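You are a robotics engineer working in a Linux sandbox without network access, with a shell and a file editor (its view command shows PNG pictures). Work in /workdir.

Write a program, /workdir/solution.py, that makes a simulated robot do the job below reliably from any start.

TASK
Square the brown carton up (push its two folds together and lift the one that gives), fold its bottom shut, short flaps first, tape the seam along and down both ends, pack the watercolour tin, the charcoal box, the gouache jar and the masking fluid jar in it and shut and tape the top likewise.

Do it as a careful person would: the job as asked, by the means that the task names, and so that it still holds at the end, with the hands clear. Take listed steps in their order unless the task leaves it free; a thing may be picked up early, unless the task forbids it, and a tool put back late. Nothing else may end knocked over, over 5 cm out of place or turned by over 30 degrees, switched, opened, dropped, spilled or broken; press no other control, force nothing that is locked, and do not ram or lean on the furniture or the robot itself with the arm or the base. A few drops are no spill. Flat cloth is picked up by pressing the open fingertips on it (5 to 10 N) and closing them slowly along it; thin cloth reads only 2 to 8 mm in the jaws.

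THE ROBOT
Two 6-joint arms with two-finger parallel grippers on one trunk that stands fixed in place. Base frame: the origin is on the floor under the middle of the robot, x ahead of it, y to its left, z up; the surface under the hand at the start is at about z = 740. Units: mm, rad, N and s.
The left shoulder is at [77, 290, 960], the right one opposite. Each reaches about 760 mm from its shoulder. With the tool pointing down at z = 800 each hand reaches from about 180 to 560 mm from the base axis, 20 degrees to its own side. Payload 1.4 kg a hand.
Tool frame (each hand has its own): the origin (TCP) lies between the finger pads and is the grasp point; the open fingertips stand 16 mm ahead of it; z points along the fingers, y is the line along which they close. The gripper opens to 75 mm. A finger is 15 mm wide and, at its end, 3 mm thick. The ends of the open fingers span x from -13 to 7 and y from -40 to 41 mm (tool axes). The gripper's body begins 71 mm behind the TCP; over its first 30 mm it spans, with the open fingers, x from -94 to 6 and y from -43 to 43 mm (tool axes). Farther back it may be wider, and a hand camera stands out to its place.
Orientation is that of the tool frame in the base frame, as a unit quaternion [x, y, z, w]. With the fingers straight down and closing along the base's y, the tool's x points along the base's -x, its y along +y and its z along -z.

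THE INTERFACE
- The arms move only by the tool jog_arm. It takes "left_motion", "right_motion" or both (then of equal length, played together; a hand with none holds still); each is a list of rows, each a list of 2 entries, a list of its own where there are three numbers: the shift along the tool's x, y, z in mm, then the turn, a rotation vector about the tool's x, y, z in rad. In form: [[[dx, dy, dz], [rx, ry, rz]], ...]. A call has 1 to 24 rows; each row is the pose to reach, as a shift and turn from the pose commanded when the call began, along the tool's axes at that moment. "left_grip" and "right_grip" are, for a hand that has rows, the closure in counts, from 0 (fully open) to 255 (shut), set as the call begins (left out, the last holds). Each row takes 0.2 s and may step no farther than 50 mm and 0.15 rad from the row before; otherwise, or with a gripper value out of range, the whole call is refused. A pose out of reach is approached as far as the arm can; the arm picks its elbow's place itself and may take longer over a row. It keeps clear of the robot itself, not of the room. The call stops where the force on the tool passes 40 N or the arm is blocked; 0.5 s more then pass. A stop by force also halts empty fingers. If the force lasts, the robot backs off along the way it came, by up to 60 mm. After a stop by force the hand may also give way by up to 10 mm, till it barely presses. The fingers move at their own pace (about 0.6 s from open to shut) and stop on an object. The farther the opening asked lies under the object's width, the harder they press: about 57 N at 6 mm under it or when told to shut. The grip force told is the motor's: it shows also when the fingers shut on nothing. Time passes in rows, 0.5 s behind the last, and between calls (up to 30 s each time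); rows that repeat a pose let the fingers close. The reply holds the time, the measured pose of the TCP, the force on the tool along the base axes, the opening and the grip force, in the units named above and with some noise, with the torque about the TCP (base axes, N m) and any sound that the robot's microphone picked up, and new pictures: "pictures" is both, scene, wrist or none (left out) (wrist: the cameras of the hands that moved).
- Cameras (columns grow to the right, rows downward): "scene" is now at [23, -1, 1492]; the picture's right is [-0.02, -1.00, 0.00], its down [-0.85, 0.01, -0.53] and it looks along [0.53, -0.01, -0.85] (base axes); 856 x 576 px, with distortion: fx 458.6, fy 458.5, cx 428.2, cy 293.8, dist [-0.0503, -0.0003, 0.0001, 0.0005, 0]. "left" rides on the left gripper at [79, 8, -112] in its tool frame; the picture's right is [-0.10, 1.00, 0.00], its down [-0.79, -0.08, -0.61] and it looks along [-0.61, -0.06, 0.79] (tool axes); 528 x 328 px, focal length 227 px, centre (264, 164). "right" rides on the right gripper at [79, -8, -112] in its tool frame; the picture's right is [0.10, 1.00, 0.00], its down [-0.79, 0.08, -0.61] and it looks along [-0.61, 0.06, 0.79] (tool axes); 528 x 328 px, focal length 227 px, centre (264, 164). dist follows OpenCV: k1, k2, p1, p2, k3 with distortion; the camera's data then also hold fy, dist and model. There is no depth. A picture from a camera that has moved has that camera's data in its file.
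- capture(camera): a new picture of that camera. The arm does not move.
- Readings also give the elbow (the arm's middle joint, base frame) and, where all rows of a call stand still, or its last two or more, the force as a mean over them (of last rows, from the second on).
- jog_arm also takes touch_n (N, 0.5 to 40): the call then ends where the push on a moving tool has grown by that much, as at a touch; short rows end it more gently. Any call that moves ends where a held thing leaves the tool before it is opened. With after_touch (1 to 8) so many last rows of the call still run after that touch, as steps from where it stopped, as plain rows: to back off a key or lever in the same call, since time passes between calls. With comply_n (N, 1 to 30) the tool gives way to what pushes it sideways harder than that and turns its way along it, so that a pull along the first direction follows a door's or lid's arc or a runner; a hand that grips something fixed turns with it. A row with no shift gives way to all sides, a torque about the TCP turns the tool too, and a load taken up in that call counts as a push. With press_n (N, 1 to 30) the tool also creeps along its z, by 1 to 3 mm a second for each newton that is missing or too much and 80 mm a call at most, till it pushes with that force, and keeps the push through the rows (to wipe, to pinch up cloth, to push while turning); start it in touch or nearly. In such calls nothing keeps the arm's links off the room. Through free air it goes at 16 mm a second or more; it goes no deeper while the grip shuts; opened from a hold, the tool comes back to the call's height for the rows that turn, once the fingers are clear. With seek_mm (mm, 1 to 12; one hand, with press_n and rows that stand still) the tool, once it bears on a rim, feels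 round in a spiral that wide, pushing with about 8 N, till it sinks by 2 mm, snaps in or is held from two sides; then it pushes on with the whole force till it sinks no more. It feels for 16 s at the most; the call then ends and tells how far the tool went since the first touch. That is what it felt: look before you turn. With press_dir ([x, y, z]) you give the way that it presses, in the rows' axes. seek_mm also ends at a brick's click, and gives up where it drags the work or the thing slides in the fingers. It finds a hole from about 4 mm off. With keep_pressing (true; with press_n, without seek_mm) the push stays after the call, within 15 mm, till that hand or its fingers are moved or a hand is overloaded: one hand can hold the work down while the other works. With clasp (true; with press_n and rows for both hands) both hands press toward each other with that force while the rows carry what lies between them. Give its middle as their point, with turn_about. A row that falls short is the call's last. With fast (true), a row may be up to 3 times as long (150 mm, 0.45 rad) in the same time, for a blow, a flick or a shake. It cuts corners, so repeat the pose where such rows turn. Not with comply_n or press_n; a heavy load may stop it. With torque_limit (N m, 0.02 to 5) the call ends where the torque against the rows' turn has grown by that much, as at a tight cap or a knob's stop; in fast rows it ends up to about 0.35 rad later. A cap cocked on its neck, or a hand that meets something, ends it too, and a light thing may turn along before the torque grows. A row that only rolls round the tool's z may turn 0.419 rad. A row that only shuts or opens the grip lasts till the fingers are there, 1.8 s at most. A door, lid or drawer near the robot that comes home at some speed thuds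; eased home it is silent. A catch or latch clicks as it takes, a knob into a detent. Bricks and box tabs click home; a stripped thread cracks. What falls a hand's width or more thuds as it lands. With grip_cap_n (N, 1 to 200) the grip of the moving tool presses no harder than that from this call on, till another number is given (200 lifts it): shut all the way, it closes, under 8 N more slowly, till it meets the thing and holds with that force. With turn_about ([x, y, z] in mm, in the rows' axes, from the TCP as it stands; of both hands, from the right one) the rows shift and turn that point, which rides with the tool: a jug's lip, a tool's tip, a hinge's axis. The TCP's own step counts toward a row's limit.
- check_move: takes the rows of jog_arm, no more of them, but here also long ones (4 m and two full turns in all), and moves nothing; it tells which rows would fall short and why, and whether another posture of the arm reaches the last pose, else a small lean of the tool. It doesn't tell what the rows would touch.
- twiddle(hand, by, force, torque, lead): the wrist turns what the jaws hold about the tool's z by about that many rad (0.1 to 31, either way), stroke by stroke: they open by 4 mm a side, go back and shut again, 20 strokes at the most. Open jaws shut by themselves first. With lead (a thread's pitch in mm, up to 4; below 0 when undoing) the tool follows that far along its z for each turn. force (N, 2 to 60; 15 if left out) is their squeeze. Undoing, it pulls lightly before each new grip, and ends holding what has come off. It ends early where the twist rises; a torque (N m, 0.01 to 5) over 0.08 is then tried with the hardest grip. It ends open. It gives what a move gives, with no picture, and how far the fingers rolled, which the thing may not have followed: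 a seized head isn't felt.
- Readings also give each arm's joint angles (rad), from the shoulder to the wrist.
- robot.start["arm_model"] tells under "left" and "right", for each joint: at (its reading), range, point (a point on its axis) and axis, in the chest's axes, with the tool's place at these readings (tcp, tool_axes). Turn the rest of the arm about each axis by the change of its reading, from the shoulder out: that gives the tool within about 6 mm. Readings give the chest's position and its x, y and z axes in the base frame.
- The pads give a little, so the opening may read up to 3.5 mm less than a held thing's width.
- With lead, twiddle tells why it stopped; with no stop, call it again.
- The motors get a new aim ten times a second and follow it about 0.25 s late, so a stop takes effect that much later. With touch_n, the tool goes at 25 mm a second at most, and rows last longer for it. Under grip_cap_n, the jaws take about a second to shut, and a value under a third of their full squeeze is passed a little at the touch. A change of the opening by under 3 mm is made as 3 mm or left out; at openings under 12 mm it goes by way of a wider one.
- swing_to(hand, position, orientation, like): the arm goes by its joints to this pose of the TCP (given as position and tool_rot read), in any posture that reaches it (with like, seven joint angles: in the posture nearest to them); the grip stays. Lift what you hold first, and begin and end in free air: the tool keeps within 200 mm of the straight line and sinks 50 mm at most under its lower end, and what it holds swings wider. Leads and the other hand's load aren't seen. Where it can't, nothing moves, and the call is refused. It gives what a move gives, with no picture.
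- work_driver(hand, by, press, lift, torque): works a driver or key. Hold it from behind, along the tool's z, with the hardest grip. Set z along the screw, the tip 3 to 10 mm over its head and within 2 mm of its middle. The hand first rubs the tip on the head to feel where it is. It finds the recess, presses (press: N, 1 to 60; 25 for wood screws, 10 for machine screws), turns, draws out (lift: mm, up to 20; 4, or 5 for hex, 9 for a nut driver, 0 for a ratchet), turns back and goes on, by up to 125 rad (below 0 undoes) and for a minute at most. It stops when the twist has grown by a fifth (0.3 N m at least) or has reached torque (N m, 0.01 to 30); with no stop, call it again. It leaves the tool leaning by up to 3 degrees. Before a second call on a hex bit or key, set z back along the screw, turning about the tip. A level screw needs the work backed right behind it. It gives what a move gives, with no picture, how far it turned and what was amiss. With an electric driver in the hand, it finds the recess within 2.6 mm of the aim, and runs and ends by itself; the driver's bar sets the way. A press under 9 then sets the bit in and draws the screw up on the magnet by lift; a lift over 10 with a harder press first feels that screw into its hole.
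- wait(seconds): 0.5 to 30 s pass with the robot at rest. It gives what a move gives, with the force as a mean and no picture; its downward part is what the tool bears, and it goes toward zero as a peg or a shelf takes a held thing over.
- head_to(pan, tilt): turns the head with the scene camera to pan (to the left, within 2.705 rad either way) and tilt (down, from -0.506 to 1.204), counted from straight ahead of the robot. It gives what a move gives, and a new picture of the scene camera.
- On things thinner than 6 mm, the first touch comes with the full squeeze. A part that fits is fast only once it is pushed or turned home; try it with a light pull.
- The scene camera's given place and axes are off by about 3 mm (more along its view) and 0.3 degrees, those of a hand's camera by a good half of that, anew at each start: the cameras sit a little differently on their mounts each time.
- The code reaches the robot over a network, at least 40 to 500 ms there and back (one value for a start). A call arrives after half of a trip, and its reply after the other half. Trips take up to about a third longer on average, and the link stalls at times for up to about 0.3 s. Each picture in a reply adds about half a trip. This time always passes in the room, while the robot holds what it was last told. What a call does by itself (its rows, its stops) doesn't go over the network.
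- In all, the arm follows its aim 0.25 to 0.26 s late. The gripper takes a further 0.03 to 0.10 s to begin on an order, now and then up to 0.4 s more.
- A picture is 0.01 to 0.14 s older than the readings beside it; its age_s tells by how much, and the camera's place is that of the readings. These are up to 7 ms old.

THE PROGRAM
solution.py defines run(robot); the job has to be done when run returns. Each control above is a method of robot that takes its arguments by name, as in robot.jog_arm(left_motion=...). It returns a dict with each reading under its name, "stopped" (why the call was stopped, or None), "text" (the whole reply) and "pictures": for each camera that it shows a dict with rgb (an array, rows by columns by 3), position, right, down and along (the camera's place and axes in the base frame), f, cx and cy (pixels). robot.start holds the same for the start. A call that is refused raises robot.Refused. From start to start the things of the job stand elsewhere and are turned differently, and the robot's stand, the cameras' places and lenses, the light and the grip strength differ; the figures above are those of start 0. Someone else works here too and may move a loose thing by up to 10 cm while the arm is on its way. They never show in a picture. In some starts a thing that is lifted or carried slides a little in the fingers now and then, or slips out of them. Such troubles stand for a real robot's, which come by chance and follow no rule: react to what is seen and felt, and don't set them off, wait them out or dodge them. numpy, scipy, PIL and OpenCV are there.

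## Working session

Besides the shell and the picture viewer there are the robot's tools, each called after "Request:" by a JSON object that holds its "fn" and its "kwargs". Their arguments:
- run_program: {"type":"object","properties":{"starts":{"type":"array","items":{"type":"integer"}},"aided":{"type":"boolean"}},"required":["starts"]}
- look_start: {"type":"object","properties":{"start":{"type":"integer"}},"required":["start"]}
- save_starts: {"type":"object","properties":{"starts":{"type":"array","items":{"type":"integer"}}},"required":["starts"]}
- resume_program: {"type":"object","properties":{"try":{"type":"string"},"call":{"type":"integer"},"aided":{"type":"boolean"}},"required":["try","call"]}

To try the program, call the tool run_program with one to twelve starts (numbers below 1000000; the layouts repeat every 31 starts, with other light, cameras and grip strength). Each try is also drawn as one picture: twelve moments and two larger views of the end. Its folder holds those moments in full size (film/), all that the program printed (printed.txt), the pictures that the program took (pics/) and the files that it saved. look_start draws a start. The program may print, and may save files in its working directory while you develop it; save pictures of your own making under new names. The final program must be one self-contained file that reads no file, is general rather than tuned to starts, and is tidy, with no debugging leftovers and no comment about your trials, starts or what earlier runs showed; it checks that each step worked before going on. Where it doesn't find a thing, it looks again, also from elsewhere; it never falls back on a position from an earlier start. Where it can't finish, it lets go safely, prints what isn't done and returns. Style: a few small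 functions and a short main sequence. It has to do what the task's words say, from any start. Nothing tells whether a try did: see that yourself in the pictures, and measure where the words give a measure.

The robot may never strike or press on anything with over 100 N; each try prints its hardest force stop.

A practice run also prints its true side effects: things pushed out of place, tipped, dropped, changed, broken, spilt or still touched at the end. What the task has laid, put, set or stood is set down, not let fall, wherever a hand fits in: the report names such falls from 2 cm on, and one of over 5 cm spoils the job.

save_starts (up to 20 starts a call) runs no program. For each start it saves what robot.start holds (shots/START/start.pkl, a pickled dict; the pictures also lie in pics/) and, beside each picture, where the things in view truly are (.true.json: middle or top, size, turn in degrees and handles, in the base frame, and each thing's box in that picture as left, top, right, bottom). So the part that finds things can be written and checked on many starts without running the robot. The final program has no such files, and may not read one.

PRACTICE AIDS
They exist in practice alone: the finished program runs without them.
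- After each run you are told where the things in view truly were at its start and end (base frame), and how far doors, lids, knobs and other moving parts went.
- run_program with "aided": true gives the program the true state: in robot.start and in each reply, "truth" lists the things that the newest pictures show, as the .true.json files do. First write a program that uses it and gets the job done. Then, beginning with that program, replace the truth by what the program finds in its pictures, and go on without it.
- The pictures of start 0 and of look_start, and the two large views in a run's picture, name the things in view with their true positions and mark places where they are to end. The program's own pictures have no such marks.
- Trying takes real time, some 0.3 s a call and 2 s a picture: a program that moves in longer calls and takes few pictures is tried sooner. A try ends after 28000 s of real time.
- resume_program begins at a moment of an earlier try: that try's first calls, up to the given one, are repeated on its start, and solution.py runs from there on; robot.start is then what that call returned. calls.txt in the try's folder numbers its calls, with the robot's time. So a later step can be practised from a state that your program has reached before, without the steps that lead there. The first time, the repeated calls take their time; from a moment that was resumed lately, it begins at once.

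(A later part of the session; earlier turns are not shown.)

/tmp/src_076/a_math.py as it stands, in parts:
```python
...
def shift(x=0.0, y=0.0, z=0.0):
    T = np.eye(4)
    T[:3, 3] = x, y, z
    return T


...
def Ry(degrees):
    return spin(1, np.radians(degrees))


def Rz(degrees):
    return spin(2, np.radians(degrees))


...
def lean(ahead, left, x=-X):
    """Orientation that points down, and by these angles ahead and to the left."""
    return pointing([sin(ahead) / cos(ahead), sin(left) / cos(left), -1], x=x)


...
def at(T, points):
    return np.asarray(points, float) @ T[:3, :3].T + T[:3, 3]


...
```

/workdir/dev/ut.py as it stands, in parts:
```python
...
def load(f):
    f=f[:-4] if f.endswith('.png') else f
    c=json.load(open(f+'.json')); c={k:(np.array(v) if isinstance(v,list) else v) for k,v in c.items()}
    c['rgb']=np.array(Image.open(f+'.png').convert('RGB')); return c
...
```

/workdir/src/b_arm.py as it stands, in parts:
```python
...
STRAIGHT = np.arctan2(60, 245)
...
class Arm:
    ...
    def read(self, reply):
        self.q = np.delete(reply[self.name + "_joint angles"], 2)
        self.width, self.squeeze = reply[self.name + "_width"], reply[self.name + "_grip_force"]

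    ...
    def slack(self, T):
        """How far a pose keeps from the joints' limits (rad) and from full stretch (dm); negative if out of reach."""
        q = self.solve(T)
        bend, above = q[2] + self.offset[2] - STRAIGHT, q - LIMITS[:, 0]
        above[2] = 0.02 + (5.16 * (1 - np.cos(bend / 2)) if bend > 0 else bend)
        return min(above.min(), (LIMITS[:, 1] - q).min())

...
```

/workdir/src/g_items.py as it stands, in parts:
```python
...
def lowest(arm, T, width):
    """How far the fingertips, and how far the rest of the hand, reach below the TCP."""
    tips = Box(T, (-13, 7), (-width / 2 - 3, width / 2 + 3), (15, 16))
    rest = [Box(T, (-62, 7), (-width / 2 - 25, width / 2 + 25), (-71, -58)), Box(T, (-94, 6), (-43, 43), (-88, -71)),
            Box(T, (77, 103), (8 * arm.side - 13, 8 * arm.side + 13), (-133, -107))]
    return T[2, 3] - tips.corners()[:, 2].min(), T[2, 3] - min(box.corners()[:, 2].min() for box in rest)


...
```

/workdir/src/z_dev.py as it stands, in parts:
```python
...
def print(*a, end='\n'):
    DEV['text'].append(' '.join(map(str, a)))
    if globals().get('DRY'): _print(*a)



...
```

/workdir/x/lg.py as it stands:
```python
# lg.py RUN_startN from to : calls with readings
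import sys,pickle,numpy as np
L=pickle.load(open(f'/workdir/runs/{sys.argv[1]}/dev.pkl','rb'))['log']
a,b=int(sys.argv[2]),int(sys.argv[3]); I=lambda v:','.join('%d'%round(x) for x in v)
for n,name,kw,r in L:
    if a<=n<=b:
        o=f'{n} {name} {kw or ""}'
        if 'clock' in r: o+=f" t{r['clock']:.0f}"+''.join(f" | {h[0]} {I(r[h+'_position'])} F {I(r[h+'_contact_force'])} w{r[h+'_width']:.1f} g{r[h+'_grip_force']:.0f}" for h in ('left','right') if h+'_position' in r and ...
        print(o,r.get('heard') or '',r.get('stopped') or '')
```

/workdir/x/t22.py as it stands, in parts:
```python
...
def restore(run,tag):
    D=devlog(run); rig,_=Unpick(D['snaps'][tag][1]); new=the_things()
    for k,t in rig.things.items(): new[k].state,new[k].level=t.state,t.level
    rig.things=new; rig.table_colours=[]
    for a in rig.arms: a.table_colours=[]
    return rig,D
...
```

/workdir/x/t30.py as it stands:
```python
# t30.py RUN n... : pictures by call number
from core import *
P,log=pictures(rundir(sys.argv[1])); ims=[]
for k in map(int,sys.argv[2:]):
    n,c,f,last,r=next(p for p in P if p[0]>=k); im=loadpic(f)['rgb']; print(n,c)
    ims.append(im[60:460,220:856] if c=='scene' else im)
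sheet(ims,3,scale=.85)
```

```bash
cd /workdir/x; python3 lg.py 077_start11 402 458 l | grep -v capture | cut -c1-190; cat > t31.py <<'E'
from t22 import *
rig,D=restore('077_start11','11'); a=rig.left; print(rig.back,rig.left_edge,a.offset*1000,a.base[:3,3])
for n,arms in D['arms']:
    if 404<n<411:
        for nm,want,sense,bias,push,held,goal,off,base in arms:
            if nm=='left':
                r=next(l[3] for l in D['log'] if l[0]==n); a.read(r); print(n,'goal tip',at(goal,(0,0,16)),'real',at(a.pose,(0,0,16)),'z',goal[:3,2]*100,'x',goal[:3,0]*100)
for roll in (0,90):
  for pitch in (43,50,56,62,68,74):
    o=[]
    for swerve in (0,15,30,-15,-30):
        R=[r for r in range(500,800,5) if a.slack(shift(60,300,751)@Rz(-14)@shift(r)@Rz(swerve)@Ry(-pitch)@lean(0,0)@Rz(roll)@shift(z=-16))>0.07]
        o.append(R[-1] if R else 0)
    T=Ry(-pitch)@lean(0,0)@Rz(roll); print(roll,pitch,o,np.round(lowest(a,T,0)),np.round(lowest(a,T,75)))
E
python3 t31.py; rm -f a.png; python3 t30.py 077_start11 403 404 410 419 440 458
```

```text
402 jog_arm  t644 | l 378,112,839 F 0,0,-1 w75.0 g0  
403 jog_arm {'left_grip': 255, 'grip_cap_n': 200, 'right_grip': 255} t648 | l 689,183,841 F -3,0,1 w0.0 g41  
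406 jog_arm  t650 | l 706,177,788 F -3,0,2 w0.0 g41  
407 jog_arm  t650 | l 708,177,788 F 1,1,1 w0.0 g41  
408 jog_arm  t652 | l 707,177,786 F -1,0,1 w0.0 g41  
409 jog_arm  t654 | l 775,144,830 F -4,1,4 w0.0 g41  
410 jog_arm  t656 | l 754,149,774 F 0,1,6 w0.0 g41  
411 jog_arm  t657 | l 728,152,834 F 2,-1,-1 w0.0 g41  
413 jog_arm  t660 | l 727,153,832 F 0,-1,0 w0.0 g42  
414 jog_arm  t662 | l 727,153,832 F 1,0,0 w0.0 g42  
415 swing_to {'hand': 'right', 'position': [211.32695691220138, -572.6702163058264, 1074.4591930468791], 'orientation': [0.4925663987814834, 0.8640447804202447, -0.05045362539421881, 0.09088
416 jog_arm  t666 | l 697,155,968 F -1,0,-2 w0.0 g42  
417 swing_to {'hand': 'left', 'position': [695.3004177903349, 156.1369429244842, 977.707734822419], 'orientation': [0.7173636994228287, 0.5732127323977788, 0.2407377745778457, 0.314422979533
418 jog_arm  t672 | l 459,548,988 F 4,1,1 w0.0 g42  
419 jog_arm  t676 | l 219,581,1006 F 0,2,1 w0.0 g42  
421 jog_arm {'left_grip': 255, 'grip_cap_n': 200, 'right_grip': 255} t684 | l 614,456,887 F -4,0,0 w0.0 g42  
422 jog_arm {'left_grip': 255, 'grip_cap_n': 200, 'right_grip': 255} t688 | l 717,179,845 F -2,0,1 w0.0 g41  
425 jog_arm  t690 | l 736,169,790 F -4,1,1 w0.0 g41  
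426 jog_arm  t690 | l 736,172,792 F -4,0,2 w0.0 g41  
427 jog_arm  t692 | l 736,172,791 F -3,1,1 w0.0 g41  
428 jog_arm  t694 | l 791,133,832 F -6,2,5 w0.0 g42  
429 jog_arm  t696 | l 801,130,859 F -9,2,4 w9.9 g0  stopped in row 2 (left hand): the force on the tool passed its limit at 40 N (the readings are from after the stop); the commanded pose is
430 jog_arm  t698 | l 772,138,772 F 2,-1,-2 w0.0 g0  stopped in row 4 (left hand): the arm was blocked (hand on something outside); the commanded pose is now the measured one
431 jog_arm  t699 | l 774,137,774 F 6,-1,-2 w0.0 g0  
432 jog_arm  t701 | l 777,136,784 F 5,-1,0 w0.0 g0  
433 swing_to {'hand': 'right', 'position': [213.93872396383614, -572.9305660571305, 1078.17782545705], 'orientation': [0.49693143284166946, 0.8606118284100948, -0.05371331115129956, 0.097577
434 jog_arm  t706 | l 736,158,986 F 0,1,-1 w0.0 g0  
435 swing_to {'hand': 'left', 'position': [738.3373351290109, 159.04904372294604, 994.0025873533291], 'orientation': [0.7799715754162018, 0.39453271356755937, 0.25741877110950945, 0.41197555
436 jog_arm  t712 | l 447,572,983 F 3,2,1 w0.0 g0  
437 jog_arm  t716 | l 221,582,1006 F 0,1,1 w0.0 g0  
439 jog_arm {'left_grip': 0, 'grip_cap_n': 200, 'right_grip': 0} t723 | l 709,91,848 F -5,1,0 w75.0 g0  
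440 jog_arm {'left_grip': 0, 'grip_cap_n': 200, 'right_grip': 0} t724 | l 710,68,843 F -1,1,1 w75.0 g0  
443 jog_arm {'left_grip': 255, 'grip_cap_n': 200, 'right_grip': 255} t732 | l 694,117,832 F 4,-1,-2 w0.0 g39  
444 jog_arm {'left_grip': 255, 'grip_cap_n': 200, 'right_grip': 255} t732 | l 694,117,832 F 3,-2,-2 w0.0 g40  
447 jog_arm  t734 | l 711,107,789 F -3,1,2 w0.0 g39  
448 jog_arm  t735 | l 710,107,786 F 1,0,2 w0.0 g39  
449 jog_arm  t737 | l 709,107,786 F -1,1,1 w0.0 g40  
450 jog_arm  t739 | l 739,56,791 F -5,2,1 w0.0 g39  
451 jog_arm  t740 | l 737,53,780 F -5,3,1 w0.0 g39  
452 jog_arm  t742 | l 717,59,834 F 4,-2,-1 w0.0 g40  
454 jog_arm  t748 | l 470,567,947 F 3,2,1 w0.0 g39  
455 jog_arm  t752 | l 221,580,1006 F 1,1,1 w0.0 g40  
755.0490227137927 264.0 [  1.4   7.5  -4.6 113.   32.4  27.8] [17.   4.3  0.6]
406 goal tip [715.  188.6 754. ] real [714.8 188.7 754.5] z [ 66.4 -15.4 -73.1] x [22.5 97.4 -0. ]
407 goal tip [715.  188.6 754. ] real [716.7 188.2 754.7] z [ 66.4 -15.4 -73.1] x [22.5 97.4 -0. ]
408 goal tip [715.  188.6 751. ] real [716.2 188.3 753.2] z [ 66.4 -15.4 -73.1] x [22.5 97.4 -0. ]
409 goal tip [764.  160.3 751. ] real [787.5 156.2 796.7] z [ 67.  -12.7 -73.1] x [18.6 98.3 -0. ]
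410 goal tip [764.  160.3 751. ] real [762.8 160.4 740.6] z [ 67.  -12.7 -73.1] x [18.6 98.3 -0. ]
0 43 [685, 680, 665, 680, 670] [16. -8.] [16. -8.]
0 50 [710, 705, 690, 705, 690] [16. 10.] [16. 10.]
0 56 [730, 725, 705, 725, 710] [15. 26.] [15. 26.]
0 62 [745, 740, 720, 740, 720] [14. 41.] [14. 41.]
0 68 [760, 755, 730, 755, 735] [12. 55.] [12. 55.]
0 74 [770, 760, 740, 765, 740] [11. 70.] [11. 70.]
90 43 [715, 695, 660, 725, 0] [ 14. -23.] [39.  0.]
90 50 [735, 715, 680, 745, 740] [ 13. -13.] [41. 11.]
90 56 [750, 725, 690, 760, 750] [11. -4.] [43. 19.]
90 62 [760, 735, 700, 770, 760] [10.  5.] [43. 28.]
90 68 [765, 745, 705, 775, 765] [ 9. 13.] [44. 36.]
90 74 [770, 745, 710, 775, 770] [ 7. 22.] [43. 44.]
404 left
404 left
412 scene
420 scene
441 leftTraceback (most recent call last):
  File "/workdir/x/t30.py", line 5, in <module>
    n,c,f,last,r=next(p for p in P if p[0]>=k); im=loadpic(f)['rgb']; print(n,c)
                 ~~~~^^^^^^^^^^^^^^^^^^^^^^^^^
StopIteration
```

View /workdir/x/a.png

```text
The path /workdir/x/a.png does not exist. Please provide a valid path.
```

```bash
cd /workdir/x; cat > t31.py <<'E'
from t22 import *
np.set_printoptions(precision=3)
rig,D=restore('077_start11','11'); a=rig.left
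for n,arms in D['arms']:
    if n in (403,406,408,409,410,411,427,428,429,449,450,451):
        for nm,want,sense,bias,push,held,goal,off,base in arms:
            if nm=='left':
                r=next(l[3] for l in D['log'] if l[0]==n); a.read(r); print(n,'want',want,'q-want',a.q-want,'slack %.2f'%a.slack(goal),{k:v for k,v in r.items() if not any(w in k for w in('left_','right_','truth','chest','head','clock'))})
print(STRAIGHT,rig.robot,[ (j['range']) for j in pickle.load(open('/workdir/shots/0/start.pkl','rb'))['arm_model']['left']['joints']] if 1 else '')
E
python3 t31.py 2>&1 | cut -c1-250
```

```text
403 want [ 0.263  0.93   1.369 -0.022  1.591 -1.542] q-want [-0.005  0.012 -0.018  0.008 -0.001  0.006] slack 0.52 {'stopped': None, "left joints allow a turn about the tool's z of": [0.349, -3.665], "right joints allow a turn about the tool's z of":
406 want [ 0.251  1.119  1.242 -0.086  1.555 -1.58 ] q-want [-0.001 -0.    -0.006  0.009 -0.002  0.013] slack 0.48 {'stopped': None, "left joints allow a turn about the tool's z of": [0.349, -3.665], 'stops so far': 3}
408 want [ 0.251  1.127  1.24  -0.092  1.555 -1.58 ] q-want [-0.001 -0.003  0.001 -0.004 -0.002 -0.003] slack 0.48 {'stopped': None, "left joints allow a turn about the tool's z of": [0.349, -3.665], 'stops so far': 3}
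409 want [ 0.285  1.461  0.543  0.274  1.606 -1.526] q-want [-0.001 -0.023 -0.044 -0.058  0.01  -0.005] slack 0.08 {'stopped': None, "left joints allow a turn about the tool's z of": [0.524, -0.175], 'stops so far': 3}
410 want [ 0.285  1.461  0.543  0.274  1.606 -1.526] q-want [ 0.005  0.007  0.035 -0.049  0.017 -0.003] slack 0.08 {'stopped': None, "left joints allow a turn about the tool's z of": [0.524, -0.175], 'stops so far': 3}
411 want [ 0.288  1.207  0.818  0.252  1.608 -1.523] q-want [ 0.002 -0.011  0.018  0.053 -0.008 -0.002] slack 0.23 {'stopped': None, "left joints allow a turn about the tool's z of": [0.524, -0.698], 'stops so far': 3}
427 want [ 0.159  1.215  1.145 -0.158  1.207 -1.891] q-want [-0.002 -0.009 -0.002  0.017 -0.003 -0.001] slack 0.17 {'stopped': None, "left joints allow a turn about the tool's z of": [0.0, -2.094], 'stops so far': 3}
428 want [ 0.228  1.499  0.551  0.13   1.292 -1.811] q-want [-0.01  -0.045  0.006 -0.069  0.001 -0.006] slack 0.08 {'stopped': None, "left joints allow a turn about the tool's z of": [0.175, -0.175], 'stops so far': 3}
429 want [ 0.228  1.499  0.551  0.13   1.292 -1.811] q-want [-0.008 -0.043 -0.024 -0.128  0.008 -0.016] slack 0.08 {'stopped': 'stopped in row 2 (left hand): the force on the tool passed its limit at 40 N (the readings are from after the stop); the c
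449 want [ 0.354  1.197  1.197 -0.24   1.579 -1.564] q-want [ 0.002 -0.005  0.002  0.008 -0.001 -0.002] slack 0.49 {'stopped': None, "left joints allow a turn about the tool's z of": [0.349, -3.665], 'stops so far': '5, the hardest at 40 N'}
450 want [ 0.422  1.448  0.662  0.047  1.635 -1.517] q-want [ 0.    -0.02   0.033 -0.03   0.011 -0.001] slack 0.13 {'stopped': None, "left joints allow a turn about the tool's z of": [0.524, -0.524], 'stops so far': '5, the hardest at 40 N'}
451 want [ 0.422  1.448  0.662  0.047  1.635 -1.517] q-want [ 0.     0.011 -0.018  0.021 -0.012  0.002] slack 0.13 {'stopped': None, "left joints allow a turn about the tool's z of": [0.524, -0.349], 'stops so far': '5, the hardest at 40 N'}
Traceback (most recent call last):
  File "/workdir/x/t31.py", line 9, in <module>
    print(STRAIGHT,rig.robot,[ (j['range']) for j in pickle.load(open('/workdir/shots/0/start.pkl','rb'))['arm_model']['left']['joints']] if 1 else '')
                                                     ~~~~~~~~~~~~~~~~~~~~~~~~~~~~~~~~~~~~~~~~~~~~~~~~~~~~~~~~~~~~~~~~~~~~~~~~~^^^^^^^^^^
KeyError: 'joints'
```

```bash
cd /workdir; wc -l src/*; cat mk.sh; cat src/a_math.py src/b_arm.py src/c_rig.py
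```

```text
  148 src/a_math.py
  178 src/b_arm.py
  156 src/c_rig.py
  189 src/d_view.py
  151 src/e_things.py
  178 src/f_find.py
  277 src/g_items.py
  117 src/h_square.py
  107 src/i_turn.py
  136 src/j_flaps.py
  142 src/k_tape.py
   70 src/l_pack.py
   85 src/y_main.py
  156 src/z_dev.py
 2090 total
#!/bin/bash
# mk.sh exp.py [run tag]: dev build of solution.py
cd /workdir; cat src/[a-y]_*.py src/z_dev.py "$1" > solution.py
if [ -n "$2" ]; then python3 -c "
import pickle,base64,glob
d=(glob.glob('runs/$2')+glob.glob('runs/$2_*'))[0]; n,b=pickle.load(open(d+'/dev.pkl','rb'))['snaps']['$3']; print('resume',d[5:],n)
open('solution.py','a').write('STATE = %r\n'%((n,base64.b64encode(b).decode(),'$3'),))"; else echo "STATE = None" >> solution.py; fi
echo "run = lambda robot: dev_run(robot, experiment)" >> solution.py
python3 -c "import ast;ast.parse(open('solution.py').read())"
import contextlib
import itertools

import cv2
import numpy as np
from scipy.spatial.transform import Rotation

TABLE = 740.0
X, Y, UP = np.eye(3)


class Trouble(Exception):
    """A step did not go as it should."""


# ---------------------------------------------------------------- poses (4 x 4, mm)

def unit(v):
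    return np.asarray(v, float) / np.linalg.norm(v)


def shift(x=0.0, y=0.0, z=0.0):
    T = np.eye(4)
    T[:3, 3] = x, y, z
    return T


def spin(axis, angle):
    """Turn about a coordinate axis, in rad; an array of angles gives an array of poses."""
    c, s = np.cos(angle), np.sin(angle)
    i, j = (axis + 1) % 3, (axis + 2) % 3
    T = np.zeros(np.shape(angle) + (4, 4))
    T[..., axis, axis] = T[..., 3, 3] = 1
    T[..., i, i] = T[..., j, j] = c
    T[..., j, i], T[..., i, j] = s, -s
    return T


def Rx(degrees):
    return spin(0, np.radians(degrees))


def Ry(degrees):
    return spin(1, np.radians(degrees))


def Rz(degrees):
    return spin(2, np.radians(degrees))


def sin(degrees):
    return np.sin(np.radians(degrees))


def cos(degrees):
    return np.cos(np.radians(degrees))


def turn(vector):
    T = np.eye(4)
    T[:3, :3] = Rotation.from_rotvec(vector).as_matrix()
    return T


def turn_of(T):
    return Rotation.from_matrix(T[:3, :3]).as_rotvec()


def pointing(z, x=None, y=None):
    """Orientation with the given z axis, and its x (or y) axis as near as can be to the given one."""
    z = unit(z)
    x = np.cross(y, z) if x is None else np.asarray(x, float)
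    x = unit(x - z * (x @ z))
    T = np.eye(4)
    T[:3, :3] = np.column_stack([x, np.cross(z, x), z])
    return T


def heading(azimuth, pitch):
    """Direction with this azimuth, pitched down."""
    return np.array([cos(pitch) * cos(azimuth), cos(pitch) * sin(azimuth), -sin(pitch)])


def lean(ahead, left, x=-X):
    """Orientation that points down, and by these angles ahead and to the left."""
    return pointing([sin(ahead) / cos(ahead), sin(left) / cos(left), -1], x=x)


def fingertip(frame, point, orientation, contact=(0, 0, 16)):
    """The tool's pose that puts a point of the fingers at a point of a frame."""
    return frame @ shift(*point) @ orientation @ shift(*np.negative(contact))


def at(T, points):
    return np.asarray(points, float) @ T[:3, :3].T + T[:3, 3]


def inv(T):
    return np.linalg.inv(T)


def up(T, height):
    return shift(z=height) @ T


def blend(A, B, s):
    T = A @ turn(s * turn_of(inv(A) @ B))
    T[:3, 3] = A[:3, 3] + s * (B[:3, 3] - A[:3, 3])
    return T


def apart(A, B):
    """Distance (mm) and angle (rad) between two poses."""
    return np.linalg.norm(A[:3, 3] - B[:3, 3]), np.linalg.norm(turn_of(inv(A) @ B))


def near(A, B, distance, angle):
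    return max(np.divide(apart(A, B), (distance, angle))) < 1


def spot(x, y, yaw=0.0):
    """A frame on the table."""
    return shift(x, y, TABLE) @ Rz(yaw)


def yaw_of(T):
    return np.degrees(np.arctan2(T[1, 0], T[0, 0]))


def wrap(angle, period=360):
    return (angle + period / 2) % period - period / 2


class Box:
    """A block given by a frame and its extent along that frame's axes."""

    def __init__(self, frame, xs, ys, zs):
        self.frame, self.span = frame, np.sort([xs, ys, zs]).astype(float)

    def corners(self):
        return at(self.frame, list(itertools.product(*self.span)))

    def distance(self, points):
        local = (points - self.frame[:3, 3]) @ self.frame[:3, :3]
        out = np.maximum(self.span[:, 0] - local, local - self.span[:, 1])
        return np.linalg.norm(np.maximum(out, 0), axis=-1) + np.minimum(out.max(-1), 0)


# ---------------------------------------------------------------- the arms

LIMITS = np.array([[-2.583, 3.019], [-1.535, 2.059], [0.3, 3.054], [-1.535, 1.535], [0.035, 3.106], [-2.059, 2.059]])
STRAIGHT = np.arctan2(60, 245)
STIFFNESS = np.array([80, 80, 80, 10, 10, 10.0])
FRICTION = np.array([5, 20, 14, 11, 9, 10]) * 1e-3
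TIP = np.array([0, 0, 14.0])
ASIDE = np.array([-1.05, 0.15, 1.55, 1.2, 1.571, 0.0])


def links(side, q):
    """Frames of the six joints and of the tool. side is +1 for the left arm, -1 for the right."""
    q = np.moveaxis(np.asarray(q, float), -1, 0)
    steps = [shift(60, 300 * side, 960) @ spin(2, -side * q[0]), shift(20) @ spin(1, q[1]),
             shift(z=264) @ spin(1, q[2] - np.pi / 2), shift(245, 0, 60) @ spin(1, q[3]),
             shift(74) @ spin(2, side * (q[4] - np.pi / 2)), spin(0, -side * q[5]), Ry(90) @ shift(44, 0, 166.3)]
    return list(itertools.accumulate(steps, np.matmul))


def joints(side, T):
    """Joint angles for a tool pose. Where the arm is too short, its elbow bends backward by 0.01 rad for each mm."""
    wrist = at(T, [-44, 0, -166.3]) - [60, 300 * side, 960]
    yaw = np.arctan2(wrist[1], wrist[0])
    M = spin(2, -yaw) @ T @ Ry(-90)
    swing, pitch = np.arcsin(np.clip(M[1, 0], -1, 1)), np.arctan2(-M[2, 0], M[0, 0])
    N = spin(2, -swing) @ spin(1, -pitch) @ M
    r, h = np.hypot(*wrist[:2]) - 20 - 74 * np.cos(pitch), wrist[2] + 74 * np.sin(pitch)
    fore = np.hypot(245, 60)
    c = (r * r + h * h - 264 ** 2 - fore ** 2) / (2 * 264 * fore)
    bend = np.arccos(max(c, -1)) if c < 1 else (264 + fore - np.hypot(r, h)) / 100
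    q1 = np.arctan2(r, h) - np.arctan2(fore * np.sin(bend), 264 + fore * np.cos(bend))
    q2 = bend + STRAIGHT
    return np.array([-side * yaw, q1, q2, pitch - q1 - q2 + np.pi / 2, np.pi / 2 + side * swing,
                     -side * np.arctan2(N[2, 1], N[1, 1])])


def torques(side, q, force, point):
    """Joint torques (N m) that go with a force at a point given in the tool's frame."""
    frames = links(side, q)
    axes = [-side * UP, Y, Y, Y, side * UP, -side * X]
    where = at(frames[-1], point)
    return np.array([F[:3, :3] @ a @ np.cross(where - F[:3, 3], force) for F, a in zip(frames, axes)]) / 1000


class Arm:
    """One arm: maps true poses to commands, allowing for its calibration, friction and softness."""

    def __init__(self, name):
        self.name, self.side = name, 1 if name == "left" else -1
        self.offset, self.base = np.zeros(6), np.eye(4)
        self.camera, self.table_colours = None, []
        self.held, self.grasp, self.barred = None, np.eye(4), []

    def read(self, reply):
        self.q = np.delete(reply[self.name + "_joint angles"], 2)
        self.width, self.squeeze = reply[self.name + "_width"], reply[self.name + "_grip_force"]

    def anchor(self):
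        """Take the measured pose as the commanded one, as the robot does after a stop."""
        self.command = links(self.side, self.q)[-1]

    def rest(self):
        """Give up the goal and the push, and go on from where the hand is."""
        self.want, self.goal, self.point = self.q, self.pose, TIP
        self.sense, self.bias, self.push = np.zeros(6), np.zeros(6), np.zeros(3)

    def frames(self, q):
        return [self.base @ F for F in links(self.side, q + self.offset)]

    @property
    def pose(self):
        return self.frames(self.q)[-1]

    def solve(self, T):
        return joints(self.side, inv(self.base) @ T) - self.offset

    def slack(self, T):
        """How far a pose keeps from the joints' limits (rad) and from full stretch (dm); negative if out of reach."""
        q = self.solve(T)
        bend, above = q[2] + self.offset[2] - STRAIGHT, q - LIMITS[:, 0]
        above[2] = 0.02 + (5.16 * (1 - np.cos(bend / 2)) if bend > 0 else bend)
        return min(above.min(), (LIMITS[:, 1] - q).min())

    def eased(self, T):
        """The pose, turned about the fingertips as little as it takes to bring it within reach."""
        axes = [unit(axis) for axis in itertools.product((-1, 0, 1), repeat=3) if any(axis)]
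        for _ in range(8):
            if self.slack(T) > 0.03:
                break
            T = max((T @ shift(*TIP) @ turn(0.05 * axis) @ shift(*-TIP) for axis in axes), key=self.slack)
        return T

    def aim(self, T):
        """The pose to command next so that the tool gets to T, pushing as told."""
        if self.slack(T) < -0.06:
            raise Trouble(f"the {self.name} hand can't reach {T[:3, 3].round()}")
        q = self.solve(T)
        self.sense = np.clip(self.sense + (q - self.want) / 0.003, -1, 1)
        self.bias = self.bias * np.exp(-np.abs(q - self.want) / 0.15)
        self.want, self.goal = q, T
        torque = torques(self.side, q, self.push, self.point)
        if self.held:
            torque += torques(self.side, q, self.held.weight * UP, at(inv(self.grasp), self.held.middle))
        q = q + self.bias + FRICTION * self.sense + torque / STIFFNESS
        q = np.clip(q, LIMITS[:, 0] + 0.004, LIMITS[:, 1] - 0.004)
        return links(self.side, q)[-1]

    def correct(self):
        error = self.want - self.q
        large = np.abs(error) > np.array([2, 2, 2, 4, 4, 6]) * 1e-3
        self.sense = np.where(large, np.sign(error), self.sense)
        self.bias = self.bias + error * large

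    def balls(self, q):
        """Centres and radii of balls that cover the arm, the hand and its load."""
        w, s = self.width / 2, self.side
        finger = [(-3, w + 3, 8, 10), (-9, w + 6, -12, 16), (-18, w + 9, -36, 24), (-18, w + 6, -64, 26),
                  (-64, w + 6, -68, 28), (-72, 22, -80, 24)]
        hand = finger + [(x, -y, z, r) for x, y, z, r in finger]
        hand += [(*at(inv(self.grasp), ball[:3]), ball[3]) for ball in (self.held.bulk if self.held else [])]
        hand += [(-44, 0, -115, 35), (-44, 0, -165, 35), (10, 0, -108, 16), (45, 0, -114, 16), (90, 8 * s, -120, 23)]
        parts = {1: [(0, 0, z, 45) for z in (0, 70, 140, 200, 264)],
                 2: [(x, 0, 60, 42) for x in (30, 90, 145, 195, 245)],
                 3: [(74, 0, 66, 42), (20, 0, 50, 36)], 6: hand}
        frames = self.frames(q)
        centres = [np.array(b)[:, :3] @ np.swapaxes(frames[i][..., :3, :3], -1, -2) + frames[i][..., None, :3, 3]
                   for i, b in parts.items()]
        return np.concatenate(centres, -2), np.concatenate([np.array(b)[:, 3] for b in parts.values()])

    def clearance(self, q, boxes, other=None, other_q=None):
        """Least distance from the boxes and from the other arm, for each of the postures."""
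        centres, radii = self.balls(q)
        gaps = [(box.distance(centres[..., 3:, :]) - radii[3:]).min(-1) for box in boxes]
        if other:
            theirs, sizes = other.balls(other.q if other_q is None else other_q)
            between = np.linalg.norm(centres[..., :, None, :] - theirs[..., None, :, :], axis=-1)
            gaps.append((between - radii[:, None] - sizes).min((-1, -2)))
        return np.min(gaps, 0)


def line(postures, step=0.05):
    """Closely spaced postures along straight lines through the given ones."""
    legs = [np.linspace(a, b, 2 + int(np.abs((b - a) * [1.5, 1.5, 1.5, 1, 1, 0.6]).max() / step))[1:]
            for a, b in zip(postures, postures[1:])]
    return np.vstack([postures[0], *legs])


def plan(arm, goal, boxes, other, margin=22):
    """A way in joint space that keeps clear of the boxes and the other arm."""
    start = arm.want
    ends = arm.clearance(np.array([start, goal]), boxes, other)

    def free(way):
        q = line(way)
        need = np.minimum(margin, np.minimum(ends[0] - 2 + 25 * np.linalg.norm(q - start, axis=1),
                                             ends[1] - 2 + 25 * np.linalg.norm(q - goal, axis=1)))
        return all((arm.clearance(q[k], boxes, other) >= need[k]).all() for k in (np.s_[2::5], np.s_[:]))

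    def retreats(q):
        T = arm.frames(q)[-1]
        poses = [up(T @ shift(z=-back), rise) for back, rise in ((0, 30), (0, 60), (60, 0), (40, 80), (0, 140))]
        return [[]] + [[arm.solve(P)] for P in poses if arm.slack(P) > 0]

    def cost(way):
        highest = max(arm.frames(q)[-1][2, 3] for q in way) if arm.held else 0
        return np.linalg.norm(np.diff(way, axis=0), axis=1).sum() + highest / 60

    random = np.random.default_rng(0)
    middles = [[]] + [[np.clip(start + (goal - start) * random.random() + random.normal(0, spread, 6),
                               LIMITS[:, 0] + 0.1, LIMITS[:, 1] - 0.1)] for spread in np.linspace(0.1, 0.7, 60)]
    ways = [[start, *a, *m, *b, goal] for a in retreats(start) if free([start, *a, *a[:1], start])
            for b in retreats(goal) if free([goal, *b, *b[:1], goal]) for m in middles]
    for way in sorted(ways, key=cost):
        if free(way):
            return line(way)
    raise Trouble(f"no free way for the {arm.name} hand")


# ---------------------------------------------------------------- moving

def spaced(ways, step, angle):
    """Fill in poses so that no hand's step is longer than given; all ways end up equally long."""
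    count = max(map(len, ways.values()))
    ways = {arm: way + way[-1:] * (count - len(way)) for arm, way in ways.items()}
    rows = {arm: [] for arm in ways}
    for i in range(count - 1):
        parts = max(max(np.divide(apart(*way[i:i + 2]), (step, angle))) for way in ways.values())
        parts = max(1, int(np.ceil(parts - 1e-6)))
        for arm, way in ways.items():
            rows[arm] += [blend(way[i], way[i + 1], (j + 1) / parts) for j in range(parts)]
    return rows


class Rig:
    """The robot with its two arms, and what is known of the room."""

    def __init__(self, robot):
        self.robot, self.heard = robot, []
        self.left, self.right = self.arms = Arm("left"), Arm("right")
        self.fixed = [Box(np.eye(4), (-100, 1500), (-1500, 1500), (0, TABLE)),
                      Box(np.eye(4), (-200, 160), (-215, 215), (0, 885)),
                      Box(np.eye(4), (-100, -10), (-70, 70), (0, 1600)),
                      *(Box(np.eye(4), (0, 115), (235 * side, 365 * side), (0, 1000)) for side in (1, -1))]
        self.things, self.head, self.table_colours = the_things(), np.eye(4), []
        self.front = self.left_edge = self.back = self.work = self.gun_home = None
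        self.known = set()
        for arm in self.arms:
            arm.read(robot.start)
            arm.anchor()
            arm.rest()
            arm.camera = inv(arm.pose) @ camera_of(robot.start["pictures"][arm.name])

    @property
    def carton(self):
        return self.things["carton"]

    @property
    def gun(self):
        return self.things["tape gun"]

    def both(self, value):
        """A value for each arm, given as a function of its side."""
        return {arm: value(arm.side) for arm in self.arms}

    def other(self, arm):
        return self.right if arm is self.left else self.left

    def boxes(self, but=()):
        return self.fixed + [box for name in sorted(self.known - set(but)) for box in self.things[name].boxes()]

    def call(self, control, **arguments):
        try:
            reply = getattr(self.robot, control)(**arguments)
        except self.robot.Refused as refusal:
            raise Trouble(f"a call was refused: {refusal}") from None
        self.heard += [sound.strip() for sound in (reply.get("heard") or "").split(",") if sound]
        if "left_width" in reply:
            for arm in self.arms:
                arm.read(reply)
        return reply

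    def look(self, arm=None):
        """A view from a hand's camera, or from the head's."""
        name = arm.name if arm else "scene"
        picture = self.call("capture", camera=name)["pictures"][name]
        camera = arm.pose @ arm.camera if arm else camera_of(picture) @ self.head
        table = patch(range(380, 600, 10), range(-650, 130, 10), TABLE)
        bare = np.min([box.distance(table) for box in self.boxes()[1:]], 0) > 25
        return View(picture, camera, self.arms, table[bare], (arm or self).table_colours)

    def send(self, commands, grips=None, cap=200):
        options = {}
        rows = spaced({arm: [arm.command] + way for arm, way in commands.items()}, 49, 0.148)
        for arm, width in (grips or {}).items():
            options.update({arm.name + "_grip": round(255 * (1 - width / 75)), "grip_cap_n": cap})
        for first in range(0, max(map(len, rows.values())), 24):
            for arm, way in rows.items():
                steps = [inv(arm.command) @ T for T in way[first:first + 24]]
                options[arm.name + "_motion"] = [[T[:3, 3].tolist(), turn_of(T).tolist()] for T in steps]
                arm.command = way[first:first + 24][-1]
            reply = self.call("jog_arm", **options)
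            why = reply["stopped"] or next((key for key in reply if "out of reach" in key or "short" in key), None)
            if why:
                for arm in rows:
                    arm.anchor()
                if "blocked" in why and all(near(arm.pose, arm.goal, 16, 0.1) for arm in rows):
                    return
                for arm in rows:
                    arm.barred += [arm.goal] * ("left the tool" not in why)
                raise Trouble(f"a move ended early: {why}")

    def move(self, ways, push=None, step=25, angle=0.09, hold=1, settle=0, **options):
        """Straight lines through the poses (one, or a list) of each arm, while its push goes over to the given one."""
        ways = spaced({arm: [arm.goal] + (way if isinstance(way, list) else [way]) for arm, way in ways.items()},
                      step, angle)
        changes = {arm: (push or {}).get(arm, arm.push) - arm.push for arm in ways}
        count = max(max(len(ways[arm]), int(np.linalg.norm(changes[arm]) / 4)) for arm in ways)
        commands = {arm: [] for arm in ways}
        for arm, way in ways.items():
            for T in way + way[-1:] * (count - len(way)):
                arm.push = arm.push + changes[arm] / count
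                commands[arm].append(arm.aim(T))
        self.send({arm: way + way[-1:] * hold for arm, way in commands.items()}, **options)
        for _ in range(settle):
            for arm in ways:
                arm.correct()
            self.send({arm: [arm.aim(arm.goal)] * 2 for arm in ways})

    def relax(self, ways, **options):
        """Move on, and stop pushing."""
        self.move(ways, dict.fromkeys(ways, np.zeros(3)), **options)

    def grip(self, widths, cap=200):
        """Open or shut the fingers; they press no harder than the cap (N)."""
        self.move({arm: arm.goal for arm in widths}, hold=3 if cap == 200 else 6, grips=widths, cap=cap)

    def travel(self, goals, grips=None, **options):
        """Go through free air to a pose or a posture for each arm, round whatever is in the way."""
        postures = {}
        for arm, goal in goals.items():
            if goal.ndim == 2 and arm.slack(goal) < -0.06:
                raise Trouble(f"the {arm.name} hand can't reach {goal[:3, 3].round()}")
            postures[arm] = arm.solve(goal) if goal.ndim == 2 else goal
            arm.push, arm.width = np.zeros(3), max(arm.width, (grips or {}).get(arm, 0))
        if len(goals) == 2:
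            ways = {arm: plan(arm, q, self.boxes(), None) for arm, q in postures.items()}
            count = max(map(len, ways.values()))
            ways = {arm: way[np.linspace(0, len(way) - 1, count).round().astype(int)] for arm, way in ways.items()}
            gaps = self.left.clearance(ways[self.left], [], self.right, ways[self.right])
            if gaps.min() >= min(22, gaps[0] - 2, gaps[-1] - 2):
                return self.follow(ways, grips=grips, **options)
        for arm in sorted(goals, key=lambda a: -a.clearance(postures[a], [], self.other(a))):
            grip = {arm: grips[arm]} if arm in (grips or {}) else None
            self.follow({arm: plan(arm, postures[arm], self.boxes(), self.other(arm))}, grips=grip, **options)

    def stand_aside(self):
        if any(np.abs(arm.want - ASIDE).max() > 0.05 for arm in self.arms):
            self.travel({arm: ASIDE for arm in self.arms})

    def confirm(self, arm):
        """Tell the robot outright which pose is commanded, since rows only count from there."""
        self.call("swing_to", hand=arm.name, position=arm.command[:3, 3].tolist(),
                  orientation=Rotation.from_matrix(arm.command[:3, :3]).as_quat().tolist(),
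                  like=np.insert(arm.q, 2, 0).tolist())

    def follow(self, ways, **options):
        poses = {arm: arm.frames(way)[-1] for arm, way in ways.items()}
        count, kept = max(map(len, ways.values())), [0]
        for i in range(1, count - 1):
            if any(max(np.divide(apart(way[kept[-1]], way[i + 1]), (44, 0.13))) > 1 for way in poses.values()):
                kept.append(i)
        self.move({arm: list(way[kept[1:] + [-1]]) for arm, way in poses.items()}, None, 46, 0.14, **options)
```

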